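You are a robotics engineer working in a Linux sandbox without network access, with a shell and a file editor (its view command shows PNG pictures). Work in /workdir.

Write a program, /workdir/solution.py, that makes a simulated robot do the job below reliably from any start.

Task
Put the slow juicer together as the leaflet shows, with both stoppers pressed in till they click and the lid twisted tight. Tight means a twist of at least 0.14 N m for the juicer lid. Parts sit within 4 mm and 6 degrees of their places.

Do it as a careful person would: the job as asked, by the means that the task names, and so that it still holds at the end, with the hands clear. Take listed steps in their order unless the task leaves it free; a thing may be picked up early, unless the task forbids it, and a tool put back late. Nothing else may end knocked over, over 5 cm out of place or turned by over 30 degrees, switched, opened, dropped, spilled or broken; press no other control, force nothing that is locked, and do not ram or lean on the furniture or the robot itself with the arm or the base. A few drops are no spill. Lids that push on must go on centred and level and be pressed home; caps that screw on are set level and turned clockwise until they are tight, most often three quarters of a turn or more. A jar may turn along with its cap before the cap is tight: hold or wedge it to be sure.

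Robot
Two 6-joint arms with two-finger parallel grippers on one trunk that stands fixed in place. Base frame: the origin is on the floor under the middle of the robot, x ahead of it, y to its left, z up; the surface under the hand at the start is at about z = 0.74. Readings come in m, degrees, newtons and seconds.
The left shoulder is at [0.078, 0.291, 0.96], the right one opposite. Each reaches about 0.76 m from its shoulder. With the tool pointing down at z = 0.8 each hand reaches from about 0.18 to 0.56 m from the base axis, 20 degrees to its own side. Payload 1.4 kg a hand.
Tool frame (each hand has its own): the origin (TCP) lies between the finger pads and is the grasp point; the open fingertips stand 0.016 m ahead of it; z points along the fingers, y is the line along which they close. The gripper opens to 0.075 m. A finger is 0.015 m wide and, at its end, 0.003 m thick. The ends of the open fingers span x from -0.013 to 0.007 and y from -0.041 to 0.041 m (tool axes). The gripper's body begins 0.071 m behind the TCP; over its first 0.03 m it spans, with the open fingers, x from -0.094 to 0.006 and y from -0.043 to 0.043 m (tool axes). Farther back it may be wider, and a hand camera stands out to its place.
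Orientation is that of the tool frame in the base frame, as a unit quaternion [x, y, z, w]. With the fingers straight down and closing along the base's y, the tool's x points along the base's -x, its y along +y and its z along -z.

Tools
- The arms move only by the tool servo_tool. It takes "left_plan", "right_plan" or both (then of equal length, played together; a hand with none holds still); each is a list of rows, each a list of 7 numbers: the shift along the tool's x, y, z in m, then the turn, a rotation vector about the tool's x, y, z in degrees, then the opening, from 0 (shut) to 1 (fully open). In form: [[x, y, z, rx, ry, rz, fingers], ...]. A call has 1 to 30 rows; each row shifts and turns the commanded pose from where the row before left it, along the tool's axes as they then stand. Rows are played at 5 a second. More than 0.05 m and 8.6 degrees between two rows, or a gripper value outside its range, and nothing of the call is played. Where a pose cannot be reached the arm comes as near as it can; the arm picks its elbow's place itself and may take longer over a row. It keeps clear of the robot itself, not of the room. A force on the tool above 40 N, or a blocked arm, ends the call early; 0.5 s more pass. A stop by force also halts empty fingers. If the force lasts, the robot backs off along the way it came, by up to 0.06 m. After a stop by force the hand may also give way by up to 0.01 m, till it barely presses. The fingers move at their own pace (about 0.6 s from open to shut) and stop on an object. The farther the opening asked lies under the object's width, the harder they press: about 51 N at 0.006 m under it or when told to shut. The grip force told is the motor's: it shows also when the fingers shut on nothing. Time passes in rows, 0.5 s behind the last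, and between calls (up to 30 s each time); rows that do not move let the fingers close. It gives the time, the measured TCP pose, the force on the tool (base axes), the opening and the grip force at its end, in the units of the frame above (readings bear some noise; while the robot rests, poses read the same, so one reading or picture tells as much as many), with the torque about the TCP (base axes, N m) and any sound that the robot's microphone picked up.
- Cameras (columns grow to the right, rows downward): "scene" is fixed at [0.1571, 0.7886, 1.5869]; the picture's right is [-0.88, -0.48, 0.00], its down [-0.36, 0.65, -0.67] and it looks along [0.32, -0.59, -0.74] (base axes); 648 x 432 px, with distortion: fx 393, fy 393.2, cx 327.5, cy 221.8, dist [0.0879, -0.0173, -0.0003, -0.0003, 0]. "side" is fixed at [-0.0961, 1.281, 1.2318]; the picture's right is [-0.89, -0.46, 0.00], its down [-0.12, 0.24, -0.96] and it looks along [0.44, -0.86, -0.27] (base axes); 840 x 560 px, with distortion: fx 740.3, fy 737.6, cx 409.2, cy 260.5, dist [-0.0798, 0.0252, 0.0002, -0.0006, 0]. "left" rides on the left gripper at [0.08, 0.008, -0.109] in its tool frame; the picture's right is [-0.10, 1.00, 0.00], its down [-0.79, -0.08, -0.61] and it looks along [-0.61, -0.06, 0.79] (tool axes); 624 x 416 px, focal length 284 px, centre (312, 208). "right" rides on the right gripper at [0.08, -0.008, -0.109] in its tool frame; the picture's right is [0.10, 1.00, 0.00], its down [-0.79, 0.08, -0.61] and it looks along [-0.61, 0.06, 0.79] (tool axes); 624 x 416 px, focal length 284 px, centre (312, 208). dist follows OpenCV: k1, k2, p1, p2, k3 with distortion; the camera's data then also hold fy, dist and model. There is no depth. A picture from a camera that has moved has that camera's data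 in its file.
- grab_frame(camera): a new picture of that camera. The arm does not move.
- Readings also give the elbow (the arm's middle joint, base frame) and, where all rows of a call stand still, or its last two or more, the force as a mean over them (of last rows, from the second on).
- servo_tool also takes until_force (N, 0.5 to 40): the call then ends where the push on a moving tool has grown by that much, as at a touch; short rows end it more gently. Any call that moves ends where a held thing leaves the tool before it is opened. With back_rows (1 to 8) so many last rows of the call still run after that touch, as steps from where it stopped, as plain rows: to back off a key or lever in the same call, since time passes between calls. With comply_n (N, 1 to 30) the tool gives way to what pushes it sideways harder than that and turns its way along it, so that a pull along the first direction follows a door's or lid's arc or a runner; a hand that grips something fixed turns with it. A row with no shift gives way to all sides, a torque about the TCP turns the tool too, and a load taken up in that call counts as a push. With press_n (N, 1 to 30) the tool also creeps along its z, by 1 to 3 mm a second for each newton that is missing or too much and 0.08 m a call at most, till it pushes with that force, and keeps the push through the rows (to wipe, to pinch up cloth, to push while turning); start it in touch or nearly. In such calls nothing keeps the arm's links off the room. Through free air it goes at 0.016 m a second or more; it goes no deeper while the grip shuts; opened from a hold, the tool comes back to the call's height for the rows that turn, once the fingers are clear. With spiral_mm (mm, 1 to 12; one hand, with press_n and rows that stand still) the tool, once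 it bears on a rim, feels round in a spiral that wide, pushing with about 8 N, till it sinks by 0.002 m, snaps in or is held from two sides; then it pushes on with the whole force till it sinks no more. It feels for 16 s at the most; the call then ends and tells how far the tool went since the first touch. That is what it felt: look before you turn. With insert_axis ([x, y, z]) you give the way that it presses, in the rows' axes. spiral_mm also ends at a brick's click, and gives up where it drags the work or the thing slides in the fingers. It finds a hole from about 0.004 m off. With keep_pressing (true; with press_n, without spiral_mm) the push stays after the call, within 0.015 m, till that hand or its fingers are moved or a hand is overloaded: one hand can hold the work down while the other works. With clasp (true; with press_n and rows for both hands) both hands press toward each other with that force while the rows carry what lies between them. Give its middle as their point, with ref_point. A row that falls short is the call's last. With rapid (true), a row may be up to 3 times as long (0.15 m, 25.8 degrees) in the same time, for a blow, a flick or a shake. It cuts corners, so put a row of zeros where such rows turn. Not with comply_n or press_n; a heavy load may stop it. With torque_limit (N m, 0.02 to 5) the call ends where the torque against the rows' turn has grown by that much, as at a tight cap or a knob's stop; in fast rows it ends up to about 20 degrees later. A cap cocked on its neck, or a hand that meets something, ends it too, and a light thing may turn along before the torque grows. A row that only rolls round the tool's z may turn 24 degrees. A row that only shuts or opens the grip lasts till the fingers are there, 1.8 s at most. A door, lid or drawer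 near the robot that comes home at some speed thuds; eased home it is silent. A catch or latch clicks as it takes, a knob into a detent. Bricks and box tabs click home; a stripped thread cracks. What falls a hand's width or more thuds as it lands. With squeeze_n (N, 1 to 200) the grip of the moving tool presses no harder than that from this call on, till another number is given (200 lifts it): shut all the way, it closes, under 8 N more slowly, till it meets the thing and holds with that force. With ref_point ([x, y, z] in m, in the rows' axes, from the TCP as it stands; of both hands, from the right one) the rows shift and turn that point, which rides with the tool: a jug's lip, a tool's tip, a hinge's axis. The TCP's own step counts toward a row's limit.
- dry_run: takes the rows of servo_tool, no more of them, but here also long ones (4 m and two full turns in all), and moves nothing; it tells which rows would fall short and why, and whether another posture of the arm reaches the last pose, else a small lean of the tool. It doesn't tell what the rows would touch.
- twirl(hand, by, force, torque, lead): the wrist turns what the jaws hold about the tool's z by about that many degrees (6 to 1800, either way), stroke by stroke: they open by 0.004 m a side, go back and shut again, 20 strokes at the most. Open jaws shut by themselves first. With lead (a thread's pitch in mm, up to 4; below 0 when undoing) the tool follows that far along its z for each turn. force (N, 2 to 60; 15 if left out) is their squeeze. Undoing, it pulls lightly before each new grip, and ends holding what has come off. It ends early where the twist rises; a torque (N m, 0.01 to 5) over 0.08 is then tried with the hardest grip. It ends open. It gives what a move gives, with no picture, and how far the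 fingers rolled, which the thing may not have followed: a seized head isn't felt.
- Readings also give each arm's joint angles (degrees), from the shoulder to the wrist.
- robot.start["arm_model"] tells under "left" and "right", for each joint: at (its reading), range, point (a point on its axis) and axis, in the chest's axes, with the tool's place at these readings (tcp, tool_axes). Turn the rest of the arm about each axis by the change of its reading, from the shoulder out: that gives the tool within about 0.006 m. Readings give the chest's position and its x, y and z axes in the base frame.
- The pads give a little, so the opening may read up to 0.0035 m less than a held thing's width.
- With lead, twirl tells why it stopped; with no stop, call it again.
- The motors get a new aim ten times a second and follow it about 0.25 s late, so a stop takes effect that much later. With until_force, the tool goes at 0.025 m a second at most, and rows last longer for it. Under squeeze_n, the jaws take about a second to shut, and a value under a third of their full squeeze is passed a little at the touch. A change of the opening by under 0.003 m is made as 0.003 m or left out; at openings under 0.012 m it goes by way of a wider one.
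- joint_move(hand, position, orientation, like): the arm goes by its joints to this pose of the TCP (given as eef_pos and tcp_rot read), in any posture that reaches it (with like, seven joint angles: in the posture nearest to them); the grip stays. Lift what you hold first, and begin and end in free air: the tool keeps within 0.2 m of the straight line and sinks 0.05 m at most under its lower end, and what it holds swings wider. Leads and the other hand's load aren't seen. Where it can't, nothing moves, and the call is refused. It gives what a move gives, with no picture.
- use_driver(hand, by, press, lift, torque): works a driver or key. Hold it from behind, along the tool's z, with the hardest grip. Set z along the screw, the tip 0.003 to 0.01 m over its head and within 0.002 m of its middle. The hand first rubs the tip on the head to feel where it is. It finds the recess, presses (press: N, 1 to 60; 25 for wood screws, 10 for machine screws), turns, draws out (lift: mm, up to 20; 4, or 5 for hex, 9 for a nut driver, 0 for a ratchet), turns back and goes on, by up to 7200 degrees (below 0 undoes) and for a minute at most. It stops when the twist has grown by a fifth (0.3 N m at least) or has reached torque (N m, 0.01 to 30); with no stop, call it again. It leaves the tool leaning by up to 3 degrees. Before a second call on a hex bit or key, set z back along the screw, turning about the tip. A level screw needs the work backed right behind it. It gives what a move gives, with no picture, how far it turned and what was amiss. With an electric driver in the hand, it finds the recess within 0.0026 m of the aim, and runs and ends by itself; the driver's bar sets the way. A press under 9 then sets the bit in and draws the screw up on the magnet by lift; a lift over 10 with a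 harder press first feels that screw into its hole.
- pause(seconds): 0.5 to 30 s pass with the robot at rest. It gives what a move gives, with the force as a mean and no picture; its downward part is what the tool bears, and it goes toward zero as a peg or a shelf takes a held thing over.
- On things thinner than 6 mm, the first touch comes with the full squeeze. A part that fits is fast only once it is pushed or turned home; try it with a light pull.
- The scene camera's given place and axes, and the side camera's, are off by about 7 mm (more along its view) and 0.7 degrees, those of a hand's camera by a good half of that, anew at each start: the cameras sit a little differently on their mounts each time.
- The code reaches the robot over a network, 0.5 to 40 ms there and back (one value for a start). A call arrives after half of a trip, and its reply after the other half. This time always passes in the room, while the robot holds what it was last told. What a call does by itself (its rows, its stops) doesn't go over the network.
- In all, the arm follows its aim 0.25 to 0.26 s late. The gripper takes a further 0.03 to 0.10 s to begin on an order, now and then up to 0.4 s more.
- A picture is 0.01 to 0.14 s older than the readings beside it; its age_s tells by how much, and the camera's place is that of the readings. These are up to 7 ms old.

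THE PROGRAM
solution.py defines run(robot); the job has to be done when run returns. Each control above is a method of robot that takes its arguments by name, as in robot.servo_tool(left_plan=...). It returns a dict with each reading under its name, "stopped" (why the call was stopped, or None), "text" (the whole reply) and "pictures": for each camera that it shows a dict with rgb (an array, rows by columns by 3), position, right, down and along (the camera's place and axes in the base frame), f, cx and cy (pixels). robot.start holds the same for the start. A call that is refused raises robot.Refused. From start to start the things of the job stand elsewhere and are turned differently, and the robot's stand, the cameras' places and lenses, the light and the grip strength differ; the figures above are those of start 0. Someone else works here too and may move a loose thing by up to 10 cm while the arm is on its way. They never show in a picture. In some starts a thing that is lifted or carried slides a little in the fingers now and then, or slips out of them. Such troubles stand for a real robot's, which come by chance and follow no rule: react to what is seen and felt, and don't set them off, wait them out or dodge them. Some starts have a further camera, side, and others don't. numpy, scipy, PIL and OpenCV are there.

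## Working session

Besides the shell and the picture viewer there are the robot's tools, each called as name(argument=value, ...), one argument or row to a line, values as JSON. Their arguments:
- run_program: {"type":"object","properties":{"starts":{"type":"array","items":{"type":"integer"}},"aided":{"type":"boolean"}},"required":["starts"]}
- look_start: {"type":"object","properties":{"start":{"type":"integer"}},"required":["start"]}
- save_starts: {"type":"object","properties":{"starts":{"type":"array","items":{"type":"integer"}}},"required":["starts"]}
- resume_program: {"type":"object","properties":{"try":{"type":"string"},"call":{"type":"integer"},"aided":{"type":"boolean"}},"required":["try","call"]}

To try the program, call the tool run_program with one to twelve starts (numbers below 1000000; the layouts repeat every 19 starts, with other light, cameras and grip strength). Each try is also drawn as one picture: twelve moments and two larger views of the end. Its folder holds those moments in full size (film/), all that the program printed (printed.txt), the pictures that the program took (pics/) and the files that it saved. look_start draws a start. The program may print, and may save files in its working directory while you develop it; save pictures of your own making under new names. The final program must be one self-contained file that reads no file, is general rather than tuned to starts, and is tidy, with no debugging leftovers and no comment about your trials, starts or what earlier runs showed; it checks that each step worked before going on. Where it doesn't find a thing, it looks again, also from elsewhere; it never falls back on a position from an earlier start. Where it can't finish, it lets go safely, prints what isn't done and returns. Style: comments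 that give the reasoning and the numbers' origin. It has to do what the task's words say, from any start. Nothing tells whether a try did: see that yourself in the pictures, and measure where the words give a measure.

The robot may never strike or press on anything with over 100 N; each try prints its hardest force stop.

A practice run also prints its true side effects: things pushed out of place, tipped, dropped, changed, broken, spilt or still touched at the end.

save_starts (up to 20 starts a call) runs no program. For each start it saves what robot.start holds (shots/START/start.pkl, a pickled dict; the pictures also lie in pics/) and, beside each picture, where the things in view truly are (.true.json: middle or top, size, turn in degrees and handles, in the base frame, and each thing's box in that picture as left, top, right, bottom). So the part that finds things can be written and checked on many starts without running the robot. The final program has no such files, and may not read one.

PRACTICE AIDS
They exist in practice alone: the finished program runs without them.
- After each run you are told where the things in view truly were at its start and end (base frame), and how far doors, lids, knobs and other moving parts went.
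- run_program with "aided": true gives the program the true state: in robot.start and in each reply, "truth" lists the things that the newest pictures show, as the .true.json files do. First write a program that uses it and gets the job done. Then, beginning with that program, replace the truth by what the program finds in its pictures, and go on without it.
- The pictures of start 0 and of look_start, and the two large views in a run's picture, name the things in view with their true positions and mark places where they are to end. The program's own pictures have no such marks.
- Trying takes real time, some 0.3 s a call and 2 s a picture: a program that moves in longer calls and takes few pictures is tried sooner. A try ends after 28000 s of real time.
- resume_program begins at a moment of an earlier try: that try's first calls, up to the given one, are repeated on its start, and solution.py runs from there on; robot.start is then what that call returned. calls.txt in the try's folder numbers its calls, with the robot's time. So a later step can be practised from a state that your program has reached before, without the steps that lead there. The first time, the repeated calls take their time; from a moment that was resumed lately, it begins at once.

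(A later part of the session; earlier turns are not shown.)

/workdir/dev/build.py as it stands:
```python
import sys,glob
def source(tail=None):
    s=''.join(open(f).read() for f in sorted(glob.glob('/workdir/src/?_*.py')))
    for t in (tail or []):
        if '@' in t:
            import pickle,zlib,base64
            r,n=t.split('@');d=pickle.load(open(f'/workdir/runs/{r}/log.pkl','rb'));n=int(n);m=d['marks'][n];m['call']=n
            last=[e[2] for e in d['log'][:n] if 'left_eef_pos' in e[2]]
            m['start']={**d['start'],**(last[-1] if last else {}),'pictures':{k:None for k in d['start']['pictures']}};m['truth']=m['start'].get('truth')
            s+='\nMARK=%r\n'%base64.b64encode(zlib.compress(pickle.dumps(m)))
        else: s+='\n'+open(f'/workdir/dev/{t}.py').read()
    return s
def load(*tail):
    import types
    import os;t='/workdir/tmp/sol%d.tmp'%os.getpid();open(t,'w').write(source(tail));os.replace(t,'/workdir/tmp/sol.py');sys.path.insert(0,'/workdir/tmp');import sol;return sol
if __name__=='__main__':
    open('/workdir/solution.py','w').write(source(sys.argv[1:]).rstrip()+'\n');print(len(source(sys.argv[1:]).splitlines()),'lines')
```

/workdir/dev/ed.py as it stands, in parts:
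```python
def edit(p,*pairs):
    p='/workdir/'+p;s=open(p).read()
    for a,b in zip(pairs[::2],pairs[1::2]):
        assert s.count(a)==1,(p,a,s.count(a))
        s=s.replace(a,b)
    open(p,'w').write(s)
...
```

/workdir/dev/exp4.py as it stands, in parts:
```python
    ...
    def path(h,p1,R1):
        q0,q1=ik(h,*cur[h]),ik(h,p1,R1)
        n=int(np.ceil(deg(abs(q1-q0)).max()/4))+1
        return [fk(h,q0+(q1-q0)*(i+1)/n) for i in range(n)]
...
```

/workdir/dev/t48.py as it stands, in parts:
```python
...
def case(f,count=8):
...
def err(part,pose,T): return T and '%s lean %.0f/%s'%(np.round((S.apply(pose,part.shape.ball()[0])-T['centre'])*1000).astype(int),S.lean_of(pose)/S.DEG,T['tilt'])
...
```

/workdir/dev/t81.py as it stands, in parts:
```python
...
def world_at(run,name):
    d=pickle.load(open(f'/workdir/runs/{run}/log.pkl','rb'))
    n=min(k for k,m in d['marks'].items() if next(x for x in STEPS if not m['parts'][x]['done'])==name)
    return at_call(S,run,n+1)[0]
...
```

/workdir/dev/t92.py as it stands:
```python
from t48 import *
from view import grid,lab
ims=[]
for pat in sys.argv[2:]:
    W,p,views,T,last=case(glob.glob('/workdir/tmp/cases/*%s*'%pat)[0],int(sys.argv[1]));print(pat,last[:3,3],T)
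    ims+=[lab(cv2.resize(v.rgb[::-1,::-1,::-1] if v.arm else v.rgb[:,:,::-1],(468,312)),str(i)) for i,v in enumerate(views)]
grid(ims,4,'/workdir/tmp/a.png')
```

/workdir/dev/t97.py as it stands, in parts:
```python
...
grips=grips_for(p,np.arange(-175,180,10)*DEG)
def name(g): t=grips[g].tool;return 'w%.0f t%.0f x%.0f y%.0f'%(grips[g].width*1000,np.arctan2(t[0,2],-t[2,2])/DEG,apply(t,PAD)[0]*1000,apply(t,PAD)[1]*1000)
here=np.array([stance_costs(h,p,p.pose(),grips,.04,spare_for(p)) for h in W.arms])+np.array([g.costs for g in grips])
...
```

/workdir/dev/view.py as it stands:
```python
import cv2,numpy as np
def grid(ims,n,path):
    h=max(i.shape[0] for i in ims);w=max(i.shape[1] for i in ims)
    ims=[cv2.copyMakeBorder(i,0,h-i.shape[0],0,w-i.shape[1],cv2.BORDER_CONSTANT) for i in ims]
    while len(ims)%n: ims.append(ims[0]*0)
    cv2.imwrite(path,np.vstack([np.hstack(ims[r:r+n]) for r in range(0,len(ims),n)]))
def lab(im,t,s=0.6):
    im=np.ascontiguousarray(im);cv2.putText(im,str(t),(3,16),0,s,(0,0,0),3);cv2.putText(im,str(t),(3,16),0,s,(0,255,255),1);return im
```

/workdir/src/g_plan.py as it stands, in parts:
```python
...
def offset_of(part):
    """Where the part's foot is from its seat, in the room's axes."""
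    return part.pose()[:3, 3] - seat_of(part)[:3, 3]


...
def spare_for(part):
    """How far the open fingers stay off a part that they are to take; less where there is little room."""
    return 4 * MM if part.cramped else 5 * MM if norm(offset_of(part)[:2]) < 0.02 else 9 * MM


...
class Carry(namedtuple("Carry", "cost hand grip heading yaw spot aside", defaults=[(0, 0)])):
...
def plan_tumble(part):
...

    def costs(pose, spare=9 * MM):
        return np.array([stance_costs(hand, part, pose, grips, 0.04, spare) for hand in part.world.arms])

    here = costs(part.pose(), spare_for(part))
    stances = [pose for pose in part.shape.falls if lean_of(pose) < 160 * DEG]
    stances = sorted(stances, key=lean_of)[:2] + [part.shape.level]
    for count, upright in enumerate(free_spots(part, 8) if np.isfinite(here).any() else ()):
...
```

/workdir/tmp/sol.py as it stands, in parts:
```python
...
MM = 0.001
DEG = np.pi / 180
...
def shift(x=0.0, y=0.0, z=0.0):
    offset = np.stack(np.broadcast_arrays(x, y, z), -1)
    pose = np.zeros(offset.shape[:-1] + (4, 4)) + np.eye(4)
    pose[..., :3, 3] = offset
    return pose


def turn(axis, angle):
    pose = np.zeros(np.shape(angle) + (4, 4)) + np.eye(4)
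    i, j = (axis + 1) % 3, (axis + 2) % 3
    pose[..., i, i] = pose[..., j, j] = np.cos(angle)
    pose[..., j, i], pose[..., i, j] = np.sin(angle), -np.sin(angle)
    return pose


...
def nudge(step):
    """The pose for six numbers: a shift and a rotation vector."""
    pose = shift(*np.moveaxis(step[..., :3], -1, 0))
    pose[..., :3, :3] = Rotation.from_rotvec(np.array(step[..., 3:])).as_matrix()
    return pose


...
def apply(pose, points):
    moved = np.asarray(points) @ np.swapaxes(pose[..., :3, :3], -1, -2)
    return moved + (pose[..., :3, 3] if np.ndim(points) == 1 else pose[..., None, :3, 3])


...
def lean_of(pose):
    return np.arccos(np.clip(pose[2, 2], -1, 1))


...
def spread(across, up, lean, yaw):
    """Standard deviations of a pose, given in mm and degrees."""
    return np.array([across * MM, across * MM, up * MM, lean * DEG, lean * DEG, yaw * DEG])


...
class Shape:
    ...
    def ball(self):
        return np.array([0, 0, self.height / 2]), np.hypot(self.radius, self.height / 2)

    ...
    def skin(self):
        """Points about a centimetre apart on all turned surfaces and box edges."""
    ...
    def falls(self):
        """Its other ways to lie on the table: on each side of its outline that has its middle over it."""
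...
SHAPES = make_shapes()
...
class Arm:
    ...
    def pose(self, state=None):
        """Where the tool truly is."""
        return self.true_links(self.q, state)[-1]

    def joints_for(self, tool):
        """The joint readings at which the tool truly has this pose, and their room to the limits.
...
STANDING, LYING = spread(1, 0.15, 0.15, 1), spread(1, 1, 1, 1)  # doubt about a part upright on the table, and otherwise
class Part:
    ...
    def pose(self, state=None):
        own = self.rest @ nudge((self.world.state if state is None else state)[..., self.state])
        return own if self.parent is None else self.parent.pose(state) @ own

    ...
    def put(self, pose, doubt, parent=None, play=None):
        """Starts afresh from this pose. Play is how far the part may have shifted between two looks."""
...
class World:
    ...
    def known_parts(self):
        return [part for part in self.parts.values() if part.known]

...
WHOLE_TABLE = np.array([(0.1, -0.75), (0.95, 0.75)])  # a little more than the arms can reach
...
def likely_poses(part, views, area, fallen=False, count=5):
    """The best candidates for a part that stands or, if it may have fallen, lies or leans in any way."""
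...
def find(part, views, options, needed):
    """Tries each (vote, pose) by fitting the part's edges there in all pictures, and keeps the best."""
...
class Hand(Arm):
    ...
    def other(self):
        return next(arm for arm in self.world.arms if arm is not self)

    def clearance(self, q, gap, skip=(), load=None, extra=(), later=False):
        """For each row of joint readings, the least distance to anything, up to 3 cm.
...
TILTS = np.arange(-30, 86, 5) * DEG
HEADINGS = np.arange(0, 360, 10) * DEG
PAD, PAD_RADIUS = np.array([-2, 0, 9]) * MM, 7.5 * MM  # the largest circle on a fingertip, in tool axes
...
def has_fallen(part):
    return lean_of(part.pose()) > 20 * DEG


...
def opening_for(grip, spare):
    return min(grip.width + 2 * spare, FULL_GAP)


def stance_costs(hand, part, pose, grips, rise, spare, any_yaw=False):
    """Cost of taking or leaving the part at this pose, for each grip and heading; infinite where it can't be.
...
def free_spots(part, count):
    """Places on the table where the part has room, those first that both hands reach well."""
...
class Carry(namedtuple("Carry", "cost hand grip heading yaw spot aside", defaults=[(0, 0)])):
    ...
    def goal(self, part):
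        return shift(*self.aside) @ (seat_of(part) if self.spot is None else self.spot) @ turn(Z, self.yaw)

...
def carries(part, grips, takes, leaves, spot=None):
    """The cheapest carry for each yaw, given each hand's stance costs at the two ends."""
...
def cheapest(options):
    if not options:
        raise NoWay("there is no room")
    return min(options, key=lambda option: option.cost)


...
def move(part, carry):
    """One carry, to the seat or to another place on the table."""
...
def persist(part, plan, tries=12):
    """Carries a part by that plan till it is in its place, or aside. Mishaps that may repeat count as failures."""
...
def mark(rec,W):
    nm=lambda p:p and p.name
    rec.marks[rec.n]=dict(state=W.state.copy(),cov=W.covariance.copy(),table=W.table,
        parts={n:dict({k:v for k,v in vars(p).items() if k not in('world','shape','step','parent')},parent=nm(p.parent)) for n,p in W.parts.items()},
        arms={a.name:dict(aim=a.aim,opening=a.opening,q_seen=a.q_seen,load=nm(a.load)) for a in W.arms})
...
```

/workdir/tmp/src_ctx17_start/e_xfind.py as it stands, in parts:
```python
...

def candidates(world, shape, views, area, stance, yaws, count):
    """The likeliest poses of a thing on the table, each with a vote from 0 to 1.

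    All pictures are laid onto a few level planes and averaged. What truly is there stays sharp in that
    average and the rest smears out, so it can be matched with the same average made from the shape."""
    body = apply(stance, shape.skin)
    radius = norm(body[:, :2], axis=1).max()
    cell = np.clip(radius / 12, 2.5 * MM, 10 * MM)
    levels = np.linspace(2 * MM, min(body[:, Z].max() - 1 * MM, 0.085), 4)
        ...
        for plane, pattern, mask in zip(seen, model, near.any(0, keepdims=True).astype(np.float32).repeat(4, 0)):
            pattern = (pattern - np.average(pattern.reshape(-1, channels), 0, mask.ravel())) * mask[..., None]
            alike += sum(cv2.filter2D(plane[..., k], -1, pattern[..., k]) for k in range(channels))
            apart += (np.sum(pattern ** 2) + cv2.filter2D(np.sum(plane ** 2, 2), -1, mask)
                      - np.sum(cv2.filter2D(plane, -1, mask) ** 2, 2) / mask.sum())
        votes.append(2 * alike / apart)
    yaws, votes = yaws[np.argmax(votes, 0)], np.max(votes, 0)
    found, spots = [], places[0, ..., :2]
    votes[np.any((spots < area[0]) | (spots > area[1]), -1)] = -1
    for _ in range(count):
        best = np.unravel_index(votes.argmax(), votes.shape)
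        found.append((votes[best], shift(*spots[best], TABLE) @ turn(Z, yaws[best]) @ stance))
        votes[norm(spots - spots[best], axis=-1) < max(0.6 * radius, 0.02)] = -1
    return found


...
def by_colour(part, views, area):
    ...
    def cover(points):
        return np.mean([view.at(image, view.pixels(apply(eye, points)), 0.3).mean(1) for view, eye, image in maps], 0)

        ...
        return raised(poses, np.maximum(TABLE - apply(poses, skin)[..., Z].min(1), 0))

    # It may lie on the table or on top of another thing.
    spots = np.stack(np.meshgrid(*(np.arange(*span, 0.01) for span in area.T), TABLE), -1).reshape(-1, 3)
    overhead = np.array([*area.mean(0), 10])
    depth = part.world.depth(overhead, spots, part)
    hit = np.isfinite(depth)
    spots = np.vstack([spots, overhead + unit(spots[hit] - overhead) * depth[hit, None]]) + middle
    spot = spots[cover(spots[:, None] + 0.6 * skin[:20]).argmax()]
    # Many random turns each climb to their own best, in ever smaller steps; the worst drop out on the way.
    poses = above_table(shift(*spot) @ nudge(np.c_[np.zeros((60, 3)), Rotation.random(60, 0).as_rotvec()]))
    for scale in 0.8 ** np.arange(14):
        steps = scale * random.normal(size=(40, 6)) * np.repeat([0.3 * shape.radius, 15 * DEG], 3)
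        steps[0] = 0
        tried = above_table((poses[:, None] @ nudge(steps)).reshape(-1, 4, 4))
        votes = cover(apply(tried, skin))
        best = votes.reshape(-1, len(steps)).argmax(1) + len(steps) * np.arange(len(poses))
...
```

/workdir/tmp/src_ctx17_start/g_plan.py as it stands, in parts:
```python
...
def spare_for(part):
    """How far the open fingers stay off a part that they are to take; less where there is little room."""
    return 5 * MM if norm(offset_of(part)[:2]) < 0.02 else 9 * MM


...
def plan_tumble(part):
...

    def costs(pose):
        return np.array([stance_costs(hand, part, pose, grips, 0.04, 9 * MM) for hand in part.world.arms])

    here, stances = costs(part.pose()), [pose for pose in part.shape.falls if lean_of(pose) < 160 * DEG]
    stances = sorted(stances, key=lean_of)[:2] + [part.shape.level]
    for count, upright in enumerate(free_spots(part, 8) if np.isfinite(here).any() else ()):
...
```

View /workdir/tmp/a.png

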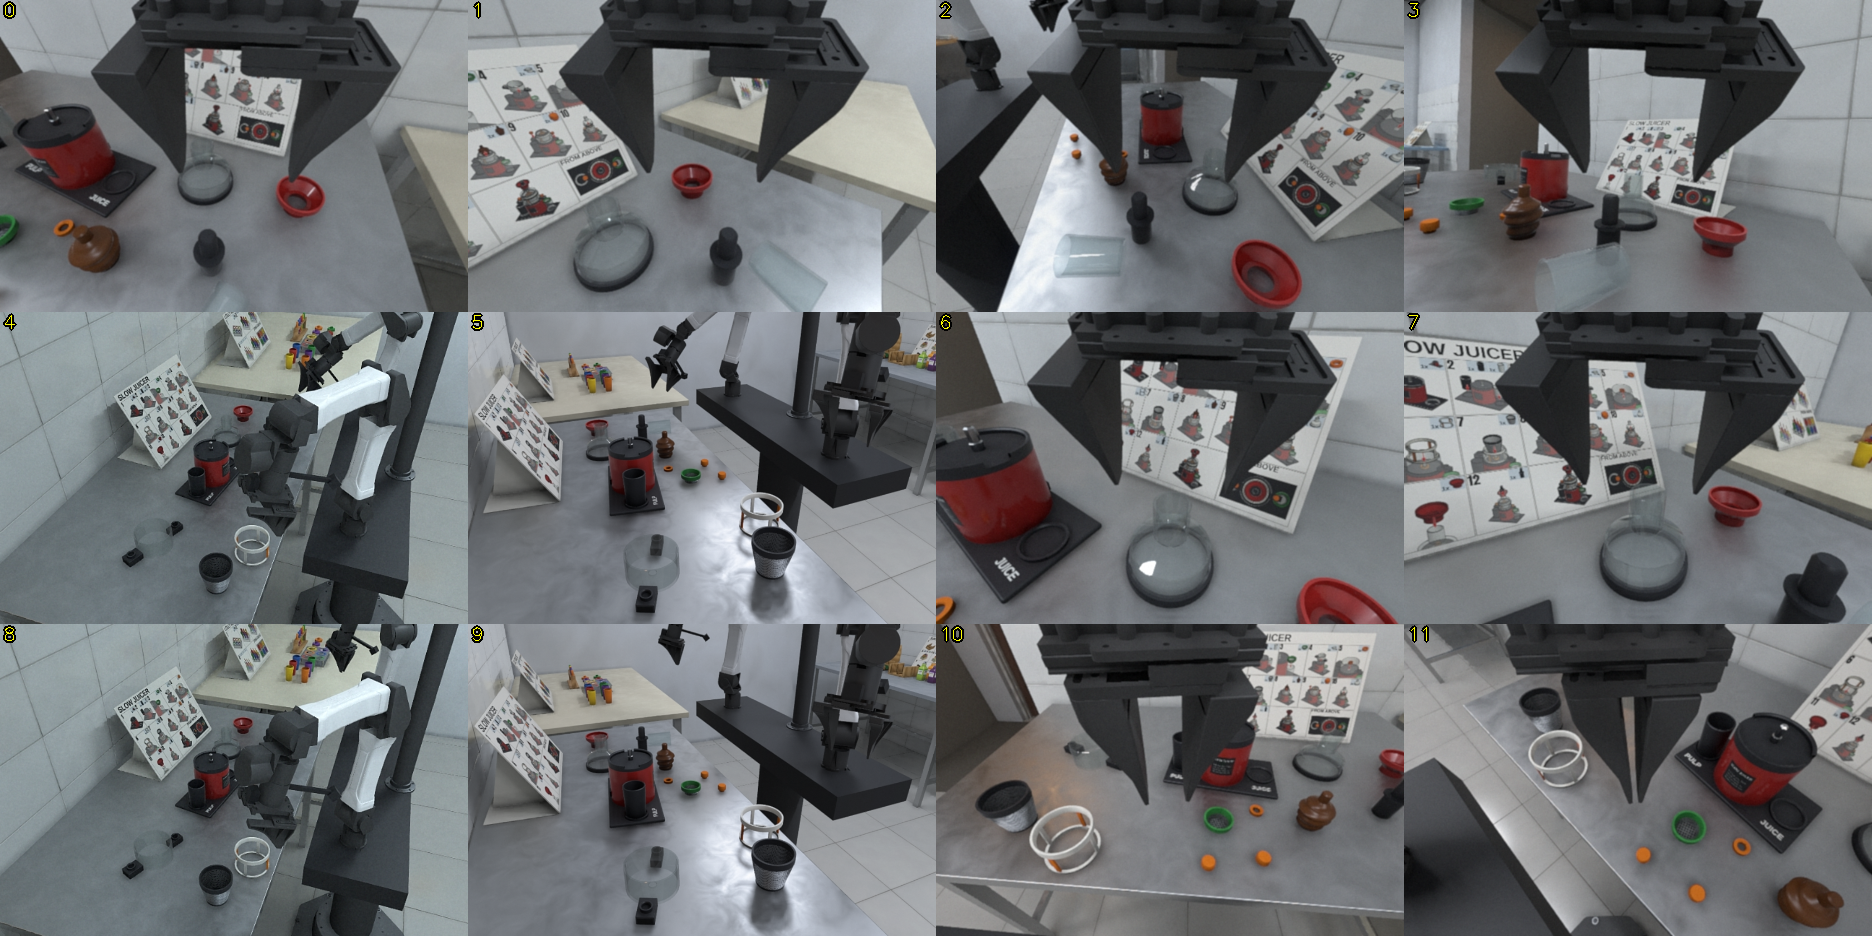

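```bash
cd /workdir && python3 - <<'E'
import sys;sys.path.insert(0,'dev')
from ed import *
edit('src/e_xfind.py',
'''def candidates(world, shape''','''def taken(world, shape, spots):
    """The spots where the clear cup can't be. Without this, other things' edges or tint would pass for its own."""
    others = world.known_parts() if shape is SHAPES["juice cup"] else []
    discs = [(apply(other.pose(), other.shape.ball()[0])[:2], min(other.shape.radius, 0.06)) for other in others]
    return np.any([norm(spots[..., :2] - middle, axis=-1) < radius + 0.01 for middle, radius in discs], 0)


def candidates(world, shape''',
'votes[np.any((spots < area[0]) | (spots > area[1]), -1)] = -1','votes[np.any((spots < area[0]) | (spots > area[1]), -1) | taken(world, shape, spots)] = -1',
'spot = spots[cover(spots[:, None] + 0.6 * skin[:20]).argmax()]','spot = spots[np.argmax(cover(spots[:, None] + 0.6 * skin[:20]) - taken(part.world, shape, spots))]')
E
cd dev; python3 t48.py 077_start254_0188 6 -v | cut -c1-200 | head -8;  python3 t48.py 044_start8_0093 8 -v | cut -c1-200 | head -8; python3 t48.py juicecup 8
```

```text
    0.67 [ 2 -1  0] lean 89/88 -> [-1 -1 -1] lean 89/88 Q0.00 0.32/12 0.62/29 0.55/38 0.44/41 0.00/0 0.55/18
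    0.66 [-2  1  0] lean 87/88 -> [-3 -1 -2] lean 88/88 Q0.00 0.22/21 0.29/32 0.40/36 0.23/45 0.00/0 0.27/19
    0.20 [ -38 -130    0] lean 88/88 -> [ -38 -130    0] lean 88/88 Q0.00 0.00/0 0.09/29 0.00/0 0.00/0 0.00/0 0.32/19
    0.18 [125  69   0] lean 88/88 -> [122  58   3] lean 78/88 Q0.00 0.37/29 0.15/32 0.24/29 0.20/20 0.24/9 0.05/12
    0.18 [124 130   0] lean 88/88 -> [129 132  -1] lean 88/88 Q0.00 0.29/35 0.30/29 0.27/22 0.27/13 0.45/11 0.00/0
    0.16 [ 141 -100    0] lean 88/88 -> [ 141 -100    0] lean 88/88 Q0.00 0.20/30 0.26/26 0.27/25 0.29/38 0.23/8 0.23/15
    0.16 [  30 -135    0] lean 88/88 -> [  30 -135    0] lean 88/88 Q0.00 0.09/10 0.09/30 0.00/0 0.10/35 0.00/0 0.25/18
    0.12 [164 -81  15] lean 0/88 -> [164 -81  15] lean 0/88 Q0.00 0.28/38 0.18/33 0.14/40 0.28/37 0.23/16 0.18/22
    0.41 [255 281   4] lean 80/88 -> [263 285   5] lean 78/88 Q0.00 0.44/18 0.29/21 0.00/0 0.21/18 0.37/11 0.41/11 0.33/18 0.00/0
    0.40 [238 286   8] lean 73/88 -> [251 292  11] lean 70/88 Q0.00 0.39/19 0.36/22 0.33/16 0.39/21 0.39/14 0.31/16 0.35/18 0.00/0
    0.39 [232 292  17] lean 124/88 -> [229 291  26] lean 115/88 Q0.00 0.28/23 0.23/26 0.35/15 0.35/15 0.31/15 0.36/16 0.37/15 0.00/0
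    0.39 [233 291  20] lean 47/88 -> [240 284  37] lean 32/88 Q0.00 0.43/26 0.30/32 0.23/12 0.31/21 0.34/18 0.35/18 0.40/26 0.00/0
    0.39 [223 303  22] lean 116/88 -> [232 308  26] lean 116/88 Q0.00 0.42/22 0.35/27 0.11/5 0.41/23 0.19/16 0.28/10 0.41/24 0.00/0
    0.20 [159 371   0] lean 88/88 -> [157 375  18] lean 62/88 Q0.00 0.06/14 0.39/22 0.20/27 0.26/37 0.29/19 0.28/20 0.16/31 0.46/39
    0.20 [214 115   0] lean 88/88 -> [210 122   6] lean 82/88 Q0.00 0.16/18 0.17/23 0.14/36 0.24/18 0.20/23 0.34/23 0.00/0 0.00/0
    0.19 [163 307   0] lean 88/88 -> [156 311  22] lean 56/88 Q0.00 0.23/26 0.46/38 0.16/22 0.24/37 0.12/19 0.21/19 0.25/33 0.05/15
034_start11_0087_juicecup True [-1  1  1] lean 0/0 Q0.00 5 opts 4+1 s
034_start7_0082_juicecup True [ 0 -3  0] lean 87/88 Q0.00 13 opts 4+3 s
036_start18_0111_juicecup True [-2  3 -1] lean 87/88 Q0.57 13 opts 4+3 s
036_start2_0108_juicecup True [-2  1  0] lean 0/0 Q0.46 9 opts 4+2 s
036_start4_0144_juicecup True [-3  0  0] lean 0/0 Q0.56 7 opts 4+1 s
044_start12_0081_juicecup True [ 5  7 -2] lean 69/69 Q0.00 15 opts 4+4 s
044_start8_0093_juicecup True [251 292  10] lean 69/88 Q0.00 17 opts 4+3 s
077_start251_0081_juicecup True [-3  1  0] lean 87/88 Q0.00 13 opts 4+3 s
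077_start254_0188_juicecup True [-1 -1 -1] lean 89/88 Q0.00 15 opts 4+3 s
```

```bash
cd /workdir/dev; cat > t99.py <<'E'
from t48 import *
globals().update({k:v for k,v in vars(S).items() if not k.startswith('__')})
for pat in sys.argv[1:]:
    W,p,views,T,last=case(glob.glob('/workdir/tmp/cases/*%s*'%pat)[0],26);t0=time.time()
    ok=find(p,views,likely_poses(p,views,WHOLE_TABLE,True),.33)
    print(pat,len(views),last[:3,3],ok,T and (T['centre'],T['tilt']),err(p,p.pose(),T) if ok else '','%.0fs'%(time.time()-t0),flush=True)
E
(OMP_NUM_THREADS=1 timeout 500 python3 t99.py 044_start8_0093 044_start12_0258 044_start5_0475 077_start252_0564 044_start5_0837 > ../tmp/c0.txt 2>&1 & sleep 2; OMP_NUM_THREADS=1 timeout 500 python3 t99.py 077_start253_0857 077_start251_1163 044_start5_0190 034_start4_0955 > ../tmp/c1.txt 2>&1; wait); cat ../tmp/c0.txt ../tmp/c1.txt
```

```text
044_start8_0093 26 [ 0.46 -0.39  0.93] True ([0.4, -0.614, 0.767], 88) [-3 -6  0] lean 87/88 25s
044_start12_0258 26 [0.55 0.13 0.98] False None  35s
044_start5_0475 26 [0.44 0.09 1.01] True None None 38s
077_start252_0564 26 [0.45 0.13 1.08] True ([0.528, -0.197, 0.762], 0) [-8 -2 -1] lean 0/0 23s
044_start5_0837 26 [0.47 0.11 1.07] False ([0.236, -0.134, 0.781], 114)  16s
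077_start253_0857 26 [ 0.56 -0.05  1.05] True ([0.543, -0.428, 0.792], 0) [2 0 1] lean 0/0 14s
077_start251_1163 26 [0.5  0.07 1.04] True ([0.589, 0.158, 0.777], 78) [ 1  2 -1] lean 79/78 17s
044_start5_0190 26 [0.56 0.12 0.97] False ([0.539, 0.082, 0.885], 0)  30s
034_start4_0955 26 [ 0.28 -0.02  0.74] False ([0.287, -0.02, 0.788], 34)  34s
```

```bash
cd /workdir; cat > dev/exp18.py <<'E'
# lays the bowl on its side, then has it taken by a spout
_resumed=resumed;_grips_for=grips_for
def resumed(W):
    global grips_for
    part=W.parts['bowl'];grips=grips_for(part);options=[]
    here=[stance_costs(h,part,part.pose(),grips,.04,9*MM) for h in W.arms]
    for up in free_spots(part,2):
        for a in HEADINGS[::3]:
            spot=up@turn(Z,a)@part.shape.falls[1]
            options+=carries(part,grips,here,[stance_costs(h,part,spot,grips,.04,9*MM) for h in W.arms],spot)[::18]
    def grips_for(p,tilts=TILTS):
        g=_grips_for(p,tilts)
        return [x for x in g if x.width>.01] if p is part and has_fallen(p) and not USED else g
    USED=[];P=part.pose();good=[]
    for c in sorted(options,key=lambda c:c.cost)[:12]:
        part.put(c.goal(part),LYING);g=grips_for(part,np.arange(-175,180,10)*DEG)
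        if np.isfinite(c.cost) and any(np.isfinite(stance_costs(h,part,part.pose(),g,.04,9*MM)+[x.costs for x in g]).sum()>1 for h in W.arms): good.append(c);break
    part.put(P,spread(2,.15,.15,2),play=STANDING)
    move(part,good[0]);mark(REC,W)
    spy('take',lambda r,p,c:USED.append(1))
    persist(part,plan_carry)
E
python3 - <<'E'
import pickle
for r in '067_start206','068_start203','071_start216','071_start217','071_start218':
    d=pickle.load(open(f'runs/{r}/log.pkl','rb'))
    print(r,[(k,next(x for x in ['pulp cup','juice cup','sieve','bowl','seal','cage','pusher'] if not m['parts'][x]['done'])) for k,m in d['marks'].items()][:8],[t['centre'] for t in d['start']['truth'] if 'bowl' in t['name']])
E
```

```text
067_start206 [(38, 'pulp cup'), (67, 'juice cup'), (102, 'sieve'), (131, 'bowl'), (193, 'seal'), (229, 'cage'), (266, 'pusher'), (298, 'pusher')] [[0.623, 0.468, 0.769]]
068_start203 [(38, 'pulp cup'), (99, 'juice cup'), (132, 'sieve'), (161, 'bowl'), (227, 'seal'), (296, 'cage'), (333, 'pusher'), (365, 'pusher')] [[0.807, 0.211, 0.769]]
071_start216 [(38, 'pulp cup'), (66, 'juice cup'), (99, 'sieve'), (127, 'bowl'), (160, 'seal'), (196, 'cage'), (233, 'pusher'), (265, 'pusher')] [[0.597, 0.425, 0.769]]
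071_start217 [(43, 'pulp cup'), (79, 'juice cup'), (159, 'sieve'), (196, 'bowl'), (237, 'seal'), (318, 'cage'), (359, 'pusher'), (392, 'pusher')] [[0.59, 0.328, 0.769]]
071_start218 [(38, 'pulp cup'), (95, 'juice cup'), (128, 'sieve'), (156, 'bowl'), (219, 'seal'), (256, 'cage'), (295, 'pusher'), (327, 'pusher')] [[0.739, 0.33, 0.769]]
```

```bash
cd /workdir; python3 dev/build.py aid rec trace exp18 071_start216@127; cd dev; python3 t92.py 4 044_start5_0837 044_start12_0258 044_start5_0190
```

```text
2514 lines
044_start5_0837 [0.47 0.11 1.07] {'name': 'juicer lid', 'centre': [0.235, -0.135, 0.781], 'size': [0.117, 0.117, 0.105], 'yaw': 130.0, 'tilt': 114, 'foot_top_z': [0.684, 0.877]}
044_start12_0258 [0.55 0.13 0.98] None
044_start5_0190 [0.56 0.12 0.97] {'name': 'cup sieve', 'centre': [0.539, 0.082, 0.885], 'size': [0.058, 0.057, 0.025], 'yaw': -115.0, 'tilt': 0, 'foot_top_z': [0.873, 0.898]}
```

resume_program(
  try="071_start216",
  call=127,
  aided=true,
)

```text
start 216: the program ran to its end; ended at 181 s after 0 calls; force stops 0; side effects: none; picture: runs/080_start216/film.png
truly, at the start (base frame, m): juicer base middle [0.555, 0.076, 0.818], turned -99.0 degrees; juice cup middle [0.386, -0.375, 0.783], turned -148.0 degrees; pulp cup middle [0.379, 0.2, 0.783], turned 104.0 degrees; cup sieve middle [0.389, 0.096, 0.752], turned 16.0 degrees; juicer bowl middle [0.597, 0.425, 0.769], turned -113.0 degrees; shaft seal middle [0.431, 0.009, 0.744], turned 71.0 degrees; wiper cage middle [0.363, 0.328, 0.773], turned -107.0 degrees; juicing screen middle [0.371, 0.502, 0.779], turned -151.0 degrees; auger middle [0.409, -0.091, 0.784], turned 83.0 degrees; hopper middle [0.592, -0.372, 0.762], turned -36.0 degrees; pusher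 middle [0.445, -0.255, 0.788], turned -8.0 degrees; spout stopper middle [0.316, 0.024, 0.75], turned -146.0 degrees; spout stopper middle [0.301, 0.12, 0.75], turned -37.0 degrees; juicer lid middle [0.599, -0.185, 0.792], turned -78.0 degrees
truly, at the end (base frame, m): juicer base middle [0.555, 0.076, 0.818], turned -99.0 degrees; juice cup middle [0.542, -0.02, 0.795], turned -83.0 degrees; pulp cup middle [0.57, 0.173, 0.795], turned 55.0 degrees; cup sieve middle [0.54, -0.021, 0.836], turned 17.0 degrees; juicer bowl middle [0.597, 0.425, 0.769], turned -113.0 degrees; shaft seal middle [0.431, 0.009, 0.744], turned 71.0 degrees; wiper cage middle [0.363, 0.328, 0.773], turned -107.0 degrees; juicing screen middle [0.371, 0.502, 0.779], turned -151.0 degrees; auger middle [0.409, -0.091, 0.784], turned 83.0 degrees; hopper middle [0.592, -0.372, 0.762], turned -36.0 degrees; pusher middle [0.445, -0.255, 0.788], turned -8.0 degrees; spout stopper middle [0.316, 0.024, 0.75], turned -146.0 degrees; spout stopper middle [0.301, 0.12, 0.75], turned -37.0 degrees; juicer lid middle [0.599, -0.185, 0.792], turned -78.0 degrees; juicer leaflet middle [0.836, -0.133, 0.873], turned -94.0 degrees
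CRASH Traceback (most recent call last):
  File "solution.py", line 2465, in run
    if 'MARK' in globals(): resumed(restore(REC))
                            ~~~~~~~^^^^^^^^^^^^^^
  File "solution.py", line 2510, in resumed
    move(part,good[0]);mark(REC,W)
              ~~~~^^^
IndexError: list index out of range

<CRASH Traceback (most recent>
OFF bowl[-351.3  -13.1 -125. ] t0 y-14; seal[  85.6 -112.  -129. ] t0 y0; cage[-218.9 -229.1 -129. ] t0 y-8 | calls 127 real 7 cpu 7
```

View /workdir/tmp/a.png

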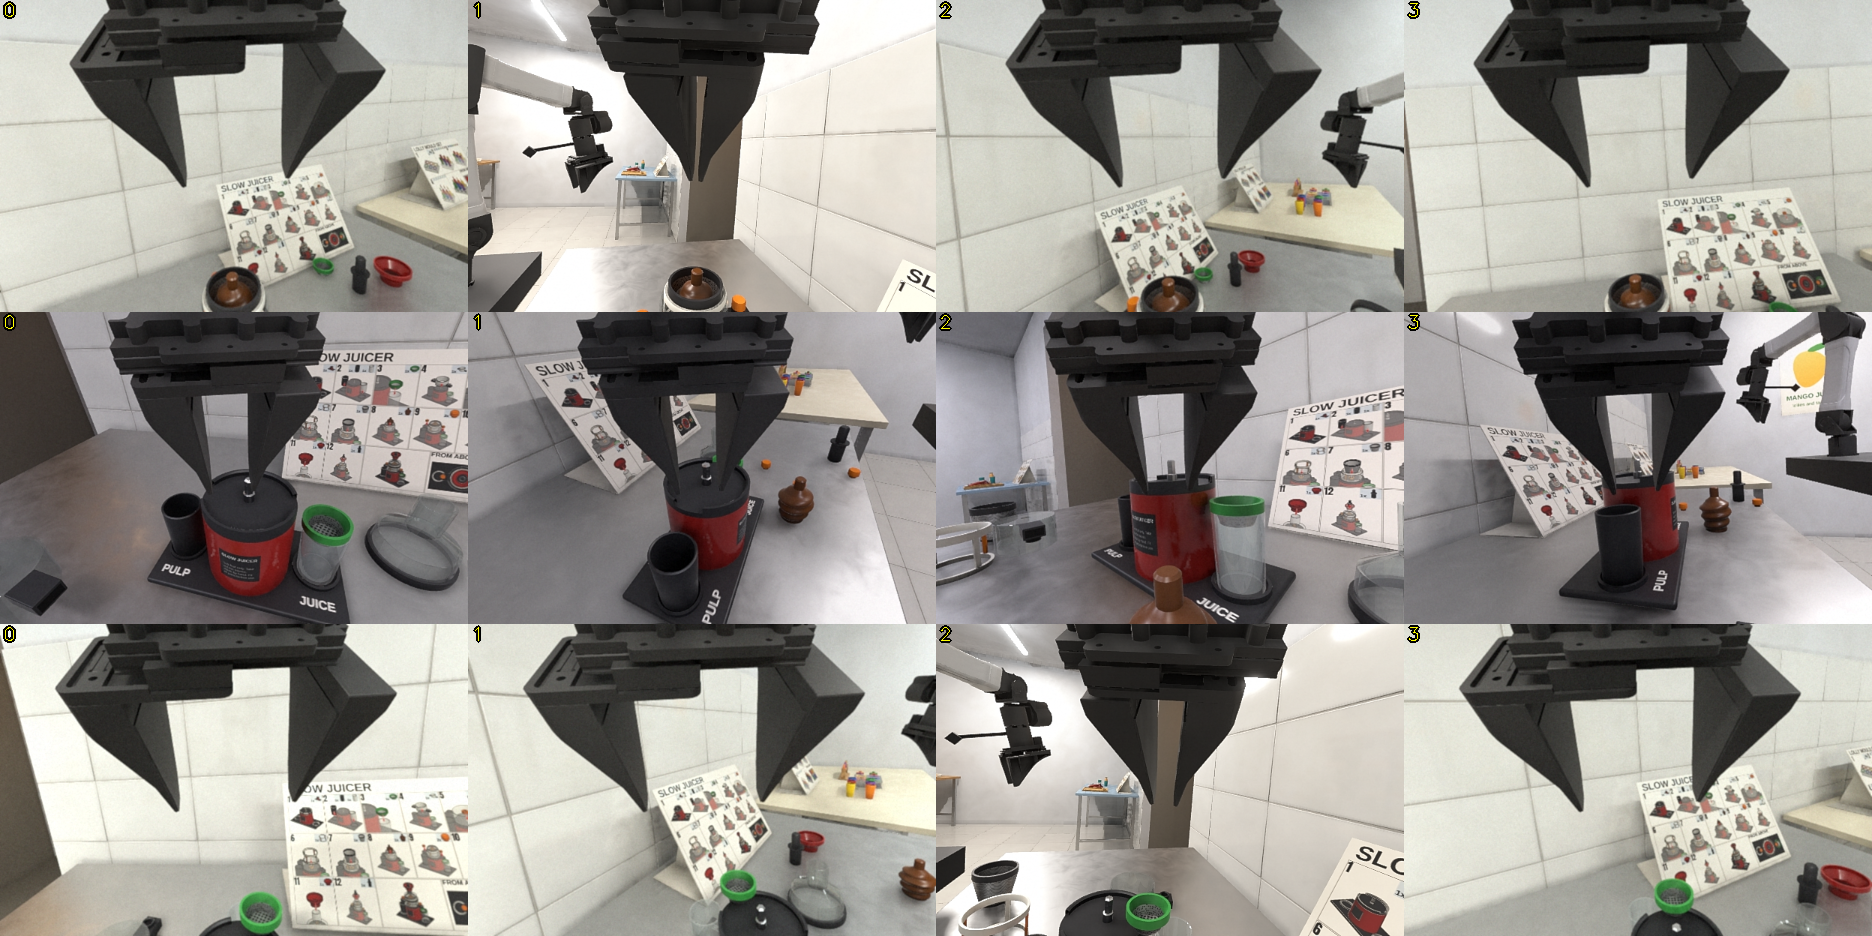

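```bash
cd /workdir/dev; cat > t100.py <<'E'
from t81 import *
W=world_at('071_start216','bowl');part=W.parts['bowl'];grips=grips_for(part);options=[]
here=[stance_costs(h,part,part.pose(),grips,.04,9*MM) for h in W.arms];P=part.pose()
for i,up in enumerate(free_spots(part,3)):
  for j in 1,2,3:
    for a in HEADINGS[::3]:
        spot=up@turn(Z,a)@part.shape.falls[j];part.put(P,STANDING)
        c=cheapest(carries(part,grips,here,[stance_costs(h,part,spot,grips,.04,9*MM) for h in W.arms],spot)[::18])
        if not np.isfinite(c.cost): continue
        part.put(c.goal(part),LYING);g=[x for x in grips_for(part,np.arange(-175,180,10)*DEG) if x.width>.01]
        print(i,up[:2,3]*100,j,round(a/DEG),'%.0f'%c.cost,[int(np.isfinite(stance_costs(h,part,part.pose(),g,.04,9*MM)+[x.costs for x in g]).sum()) for h in W.arms],flush=True)
E
python3 t100.py | grep -v "\[0, 0\]"
```

```text
0 [56. 38.] 2 120 6 [3, 3]
0 [56. 38.] 2 150 7 [4, 3]
0 [56. 38.] 3 210 12 [5, 0]
0 [56. 38.] 3 240 10 [2, 0]
0 [56. 38.] 3 270 5 [1, 0]
0 [56. 38.] 3 300 10 [1, 0]
1 [52. 42.] 2 150 10 [3, 3]
1 [52. 42.] 3 210 11 [2, 0]
1 [52. 42.] 3 330 10 [1, 0]
2 [58. 44.] 2 150 7 [8, 0]
2 [58. 44.] 2 210 10 [4, 0]
2 [58. 44.] 3 210 11 [3, 0]
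2 [58. 44.] 3 240 12 [3, 0]
2 [58. 44.] 3 270 5 [3, 0]
2 [58. 44.] 3 300 5 [5, 0]
```

```bash
cd /workdir; cat > dev/exp18.py <<'E'
# lays the bowl on its side, then has it taken by a spout
_resumed=resumed;_grips_for=grips_for
def resumed(W):
    global grips_for
    part=W.parts['bowl'];grips=grips_for(part);USED=[]
    here=[stance_costs(h,part,part.pose(),grips,.04,9*MM) for h in W.arms]
    spot=free_spots(part,3)[2]@turn(Z,150*DEG)@part.shape.falls[2]
    c=cheapest(carries(part,grips,here,[stance_costs(h,part,spot,grips,.04,9*MM) for h in W.arms],spot)[::18])
    def grips_for(p,tilts=TILTS):
        g=_grips_for(p,tilts)
        return [x for x in g if x.width>.01] if p is part and has_fallen(p) and not USED else g
    move(part,c);mark(REC,W)
    spy('take',lambda r,p,c:USED.append(1))
    persist(part,plan_carry,6)
E
python3 dev/build.py aid rec trace exp18 071_start216@127
```

```text
2507 lines
```

resume_program(
  try="071_start216",
  call=127,
  aided=true,
)

```text
start 216: the program ran to its end; ended at 452 s after 70 calls; force stops 0; side effects: none; picture: runs/081_start216/film.png
truly, at the start (base frame, m): juicer base middle [0.555, 0.076, 0.818], turned -99.0 degrees; juice cup middle [0.386, -0.375, 0.783], turned -148.0 degrees; pulp cup middle [0.379, 0.2, 0.783], turned 104.0 degrees; cup sieve middle [0.389, 0.096, 0.752], turned 16.0 degrees; juicer bowl middle [0.597, 0.425, 0.769], turned -113.0 degrees; shaft seal middle [0.431, 0.009, 0.744], turned 71.0 degrees; wiper cage middle [0.363, 0.328, 0.773], turned -107.0 degrees; juicing screen middle [0.371, 0.502, 0.779], turned -151.0 degrees; auger middle [0.409, -0.091, 0.784], turned 83.0 degrees; hopper middle [0.592, -0.372, 0.762], turned -36.0 degrees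; pusher middle [0.445, -0.255, 0.788], turned -8.0 degrees; spout stopper middle [0.316, 0.024, 0.75], turned -146.0 degrees; spout stopper middle [0.301, 0.12, 0.75], turned -37.0 degrees; juicer lid middle [0.599, -0.185, 0.792], turned -78.0 degrees
truly, at the end (base frame, m): juicer base middle [0.555, 0.076, 0.818], turned -99.0 degrees; juice cup middle [0.542, -0.02, 0.795], turned -83.0 degrees; pulp cup middle [0.57, 0.173, 0.795], turned 55.0 degrees; cup sieve middle [0.54, -0.021, 0.836], turned 17.0 degrees; juicer bowl middle [0.545, 0.411, 0.794], turned 44.0 degrees; shaft seal middle [0.431, 0.009, 0.744], turned 71.0 degrees; wiper cage middle [0.363, 0.328, 0.773], turned -107.0 degrees; juicing screen middle [0.371, 0.502, 0.779], turned -151.0 degrees; auger middle [0.409, -0.091, 0.784], turned 83.0 degrees; hopper middle [0.592, -0.372, 0.762], turned -36.0 degrees; pusher middle [0.445, -0.255, 0.788], turned -8.0 degrees; spout stopper middle [0.316, 0.024, 0.75], turned -146.0 degrees; spout stopper middle [0.301, 0.12, 0.75], turned -37.0 degrees; juicer lid middle [0.599, -0.185, 0.792], turned -78.0 degrees
<sought 173 bowl at[567.> bow? [173 no hand can take the bowl to its place] [175 no hand can take the bowl to its place] [177 no hand can take the bowl to its place] [179 no hand can take the bowl to its place] <sought 193 bowl at[567.> [193 no hand can take the bowl to its place] [195 no hand can take the bowl to its place] [197 the bowl doesn't get into its place]
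OFF bowl[-329.3  -62.3 -100. ] t90 y143; seal[  85.6 -112.  -129. ] t0 y0; cage[-218.9 -229.1 -129. ] t0 y-8 | calls 197 real 363 cpu 238
```

```bash
cd /workdir; cut -c1-200 runs/081_start216/trace.txt
```

```text
    look 130 q0.58 n272 j-1 L1  at[600. 430.  -0.] err[ 1  1 -1] foot0 tilt0 yaw est-14 true-14 gap21.3
    look 134 q0.57 n326 j-1 L1  at[600. 430.  -0.] err[ 1  1 -1] foot0 tilt0 yaw est-14 true-14 gap21.3
    look 137 q0.60 n357 j-1 L1  at[600. 430.  -0.] err[ 1  1 -1] foot0 tilt0 yaw est-14 true-14 gap21.3
    held 141 q0.59 n354 j-1 L1  at[590. 433.  33.] err[1 2 0] foot29 tilt2 yaw est-8 true-7 gap2.7
    held 144 q0.63 n288 j-1 L1  at[599. 427.  83.] err[-1  2  0] foot-2 tilt89 yaw est-11 true-30 gap2.7
    held 149 q0.62 n289 j-1 L1  at[600. 424.  61.] err[ 0  0 -2] foot-23 tilt89 yaw est-10 true-30 gap2.7
    held 154 q0.62 n288 j-1 L1  at[600. 424.  53.] err[ 0  0 -1] foot-31 tilt90 yaw est-10 true-30 gap2.7
  descend 154 True aside [-0.  0.] F [-2. -2.  1.]
  sought 173 bowl  at[567. 396.  53.] err[ 0  1 -2] foot-34 tilt90 yaw est-59 true-37 lean90
  relocated 173 bowl  at[567. 396.  53.] err[ 0  1 -2] foot-34 tilt90 yaw est-59 true-37
  moved 173 bowl False
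== 173 bowl left tilt175 costinf via [560. 380.]
  !! 173 take NoWay no hand can take the bowl to its place
== 175 bowl left tilt173 costinf via [560. 380.]
  !! 175 take NoWay no hand can take the bowl to its place
== 177 bowl left tilt176 costinf via [560. 380.]
  !! 177 take NoWay no hand can take the bowl to its place
== 179 bowl left tilt176 costinf via [560. 380.]
  !! 179 take NoWay no hand can take the bowl to its place
  sought 193 bowl  at[567. 396.  53.] err[ 0  1 -2] foot-34 tilt90 yaw est-59 true-37 lean90
  relocated 193 bowl  at[567. 396.  53.] err[ 0  1 -2] foot-34 tilt90 yaw est-59 true-37
== 193 bowl left tilt175 costinf via [560. 380.]
  !! 193 take NoWay no hand can take the bowl to its place
== 195 bowl left tilt173 costinf via [560. 380.]
  !! 195 take NoWay no hand can take the bowl to its place
  !! 197 persist Trouble the bowl doesn't get into its place
END the bowl doesn't get into its place
```

```bash
cd /workdir/dev; cat > t101.py <<'E'
from t81 import *
W=world_at('071_start216','bowl');p=W.parts['bowl']
d=pickle.load(open('/workdir/runs/081_start216/log.pkl','rb'));m=d['marks'][173];x=m['parts']['bowl'];P=x['rest']@nudge(m['state'][x['state']]);print(P)
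def name(g): t=g.tool;return 'w%.0f t%.0f x%.0f'%(g.width*1000,np.arctan2(t[0,2],-t[2,2])/DEG,apply(t,PAD)[0]*1000)
for yaw in range(0,360,45):
    p.put(shift(*P[:3,3])@turn(Z,yaw*DEG)@shift(*-P[:3,3])@P,LYING);h=W.arms[0];G=grips_for(p,np.arange(-175,180,10)*DEG)
    c=stance_costs(h,p,p.pose(),G,.04,9*MM)+[g.costs for g in G];sp=np.array([g.width>.01 for g in G])
    up=free_spots(p,1)[0];st=np.isfinite(stance_costs(h,p,up,G,.04,9*MM,True)).any(1)
    print('mouth toward %.0f'%(np.arctan2(p.pose()[1,2],p.pose()[0,2])/DEG),'wall',np.isfinite(c[~sp]).sum(),np.isfinite(c[~sp&st]).sum(),'spout',[name(G[i])+'+'*int(st[i]) for i in np.flatnonzero(np.isfinite(c).any(1)&sp)])
    out=[]
    for g in np.array(range(len(G)))[sp]:
        k=np.isfinite(G[g].costs).argmax();t=p.pose()@turn(Z,HEADINGS[k])@G[g].tool;q,r=h.joints_for(t[None])
        if r[0]>0: out.append(name(G[g])+' c%.0f/%.0f'%(h.clearance(q,opening_for(G[g],9*MM),skip=[p],later=True)[0]*1000,h.clearance(q,opening_for(G[g],9*MM),later=True)[0]*1000))
    print('     ',[o for o in out if 'c-' not in o][:12])
E
python3 t101.py
```

```text
[[ 0.7  0.3 -0.7  0.6]
 [ 0.6  0.3  0.7  0.4]
 [ 0.4 -0.9  0.   0.8]
 [ 0.   0.   0.   1. ]]
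mouth toward 134 wall 34 34 spout []
      ['w23 t-5 x89 c30/9']
mouth toward 179 wall 2 2 spout ['w23 t-45 x89']
      ['w23 t-45 x89 c3/3', 'w23 t-15 x89 c3/3']
mouth toward -136 wall 7 7 spout ['w23 t-95 x89', 'w23 t-85 x89']
      ['w23 t-95 x89 c15/9', 'w23 t-85 x89 c1/1']
mouth toward -91 wall 8 8 spout ['w23 t-75 x89', 'w23 t-65 x89', 'w23 t-55 x89', 'w23 t25 x-89+', 'w23 t85 x-89', 'w23 t95 x-89', 'w23 t105 x-89', 'w23 t115 x-89']
      ['w23 t-145 x89 c6/6', 'w23 t-135 x89 c4/4', 'w23 t-125 x89 c1/1', 'w23 t-75 x89 c5/5', 'w23 t-65 x89 c4/4', 'w23 t-55 x89 c4/4', 'w23 t25 x-89 c14/6', 'w23 t85 x-89 c3/3', 'w23 t95 x-89 c6/6', 'w23 t105 x-89 c6/6', 'w23 t115 x-89 c10/9', 'w23 t125 x-89 c12/9']
mouth toward -46 wall 0 0 spout ['w23 t85 x-89', 'w23 t95 x-89', 'w23 t105 x-89', 'w23 t115 x-89']
      ['w23 t85 x-89 c25/9', 'w23 t95 x-89 c30/9', 'w23 t105 x-89 c27/9', 'w23 t115 x-89 c14/9', 'w23 t125 x-89 c4/4']
mouth toward -1 wall 0 0 spout []
      []
mouth toward 44 wall 0 0 spout []
      []
mouth toward 89 wall 7 7 spout []
      []
```

```bash
cd /workdir; cp tmp/src_ctx17_start/{b_shapes,g_plan,j_base}.py src/; python3 - <<'E'
import sys;sys.path.insert(0,'dev')
from ed import *
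edit('src/g_plan.py',
'    return 5 * MM if norm(offset_of(part)[:2]) < 0.02 else 9 * MM','    return (4 if part.cramped else 5 if norm(offset_of(part)[:2]) < 0.02 else 9) * MM',
'''    def costs(pose):
        return np.array([stance_costs(hand, part, pose, grips, 0.04, 9 * MM) for hand in part.world.arms])

    here, stances = costs(part.pose()), [pose for pose in part.shape.falls if lean_of(pose) < 160 * DEG]
''','''    def costs(pose, spare=9 * MM):
        return np.array([stance_costs(hand, part, pose, grips, 0.04, spare) for hand in part.world.arms])

    here = costs(part.pose(), spare_for(part))
    stances = [pose for pose in part.shape.falls if lean_of(pose) < 160 * DEG]
''')
E
diff -r tmp/src_ctx17_start src; python3 dev/build.py aid rec trace
```

```text
diff -r tmp/src_ctx17_start/e_world.py src/e_world.py
17a18
>         self.cramped = False  # no grip has fitted where it lies
diff -r tmp/src_ctx17_start/e_xfind.py src/e_xfind.py
40a41,47
> def taken(world, shape, spots):
>     """The spots where the clear cup can't be. Without this, other things' edges or tint would pass for its own."""
>     others = world.known_parts() if shape is SHAPES["juice cup"] else []
>     discs = [(apply(other.pose(), other.shape.ball()[0])[:2], min(other.shape.radius, 0.06)) for other in others]
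>     return np.any([norm(spots[..., :2] - middle, axis=-1) < radius + 0.01 for middle, radius in discs], 0)
> 
> 
83c90
<     votes[np.any((spots < area[0]) | (spots > area[1]), -1)] = -1
---
>     votes[np.any((spots < area[0]) | (spots > area[1]), -1) | taken(world, shape, spots)] = -1
127c134
<     spot = spots[cover(spots[:, None] + 0.6 * skin[:20]).argmax()]
---
>     spot = spots[np.argmax(cover(spots[:, None] + 0.6 * skin[:20]) - taken(part.world, shape, spots))]
diff -r tmp/src_ctx17_start/g_plan.py src/g_plan.py
97c97
<     return 5 * MM if norm(offset_of(part)[:2]) < 0.02 else 9 * MM
---
>     return (4 if part.cramped else 5 if norm(offset_of(part)[:2]) < 0.02 else 9) * MM
194,195c194,195
<     def costs(pose):
<         return np.array([stance_costs(hand, part, pose, grips, 0.04, 9 * MM) for hand in part.world.arms])
---
>     def costs(pose, spare=9 * MM):
>         return np.array([stance_costs(hand, part, pose, grips, 0.04, spare) for hand in part.world.arms])
197c197,198
<     here, stances = costs(part.pose()), [pose for pose in part.shape.falls if lean_of(pose) < 160 * DEG]
---
>     here = costs(part.pose(), spare_for(part))
>     stances = [pose for pose in part.shape.falls if lean_of(pose) < 160 * DEG]
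diff -r tmp/src_ctx17_start/i_job.py src/i_job.py
80c80
<     hand.load = part
---
>     hand.load, part.cramped = part, False
diff -r tmp/src_ctx17_start/k_run.py src/k_run.py
94a95
>                 part.cramped = True
2486 lines
```

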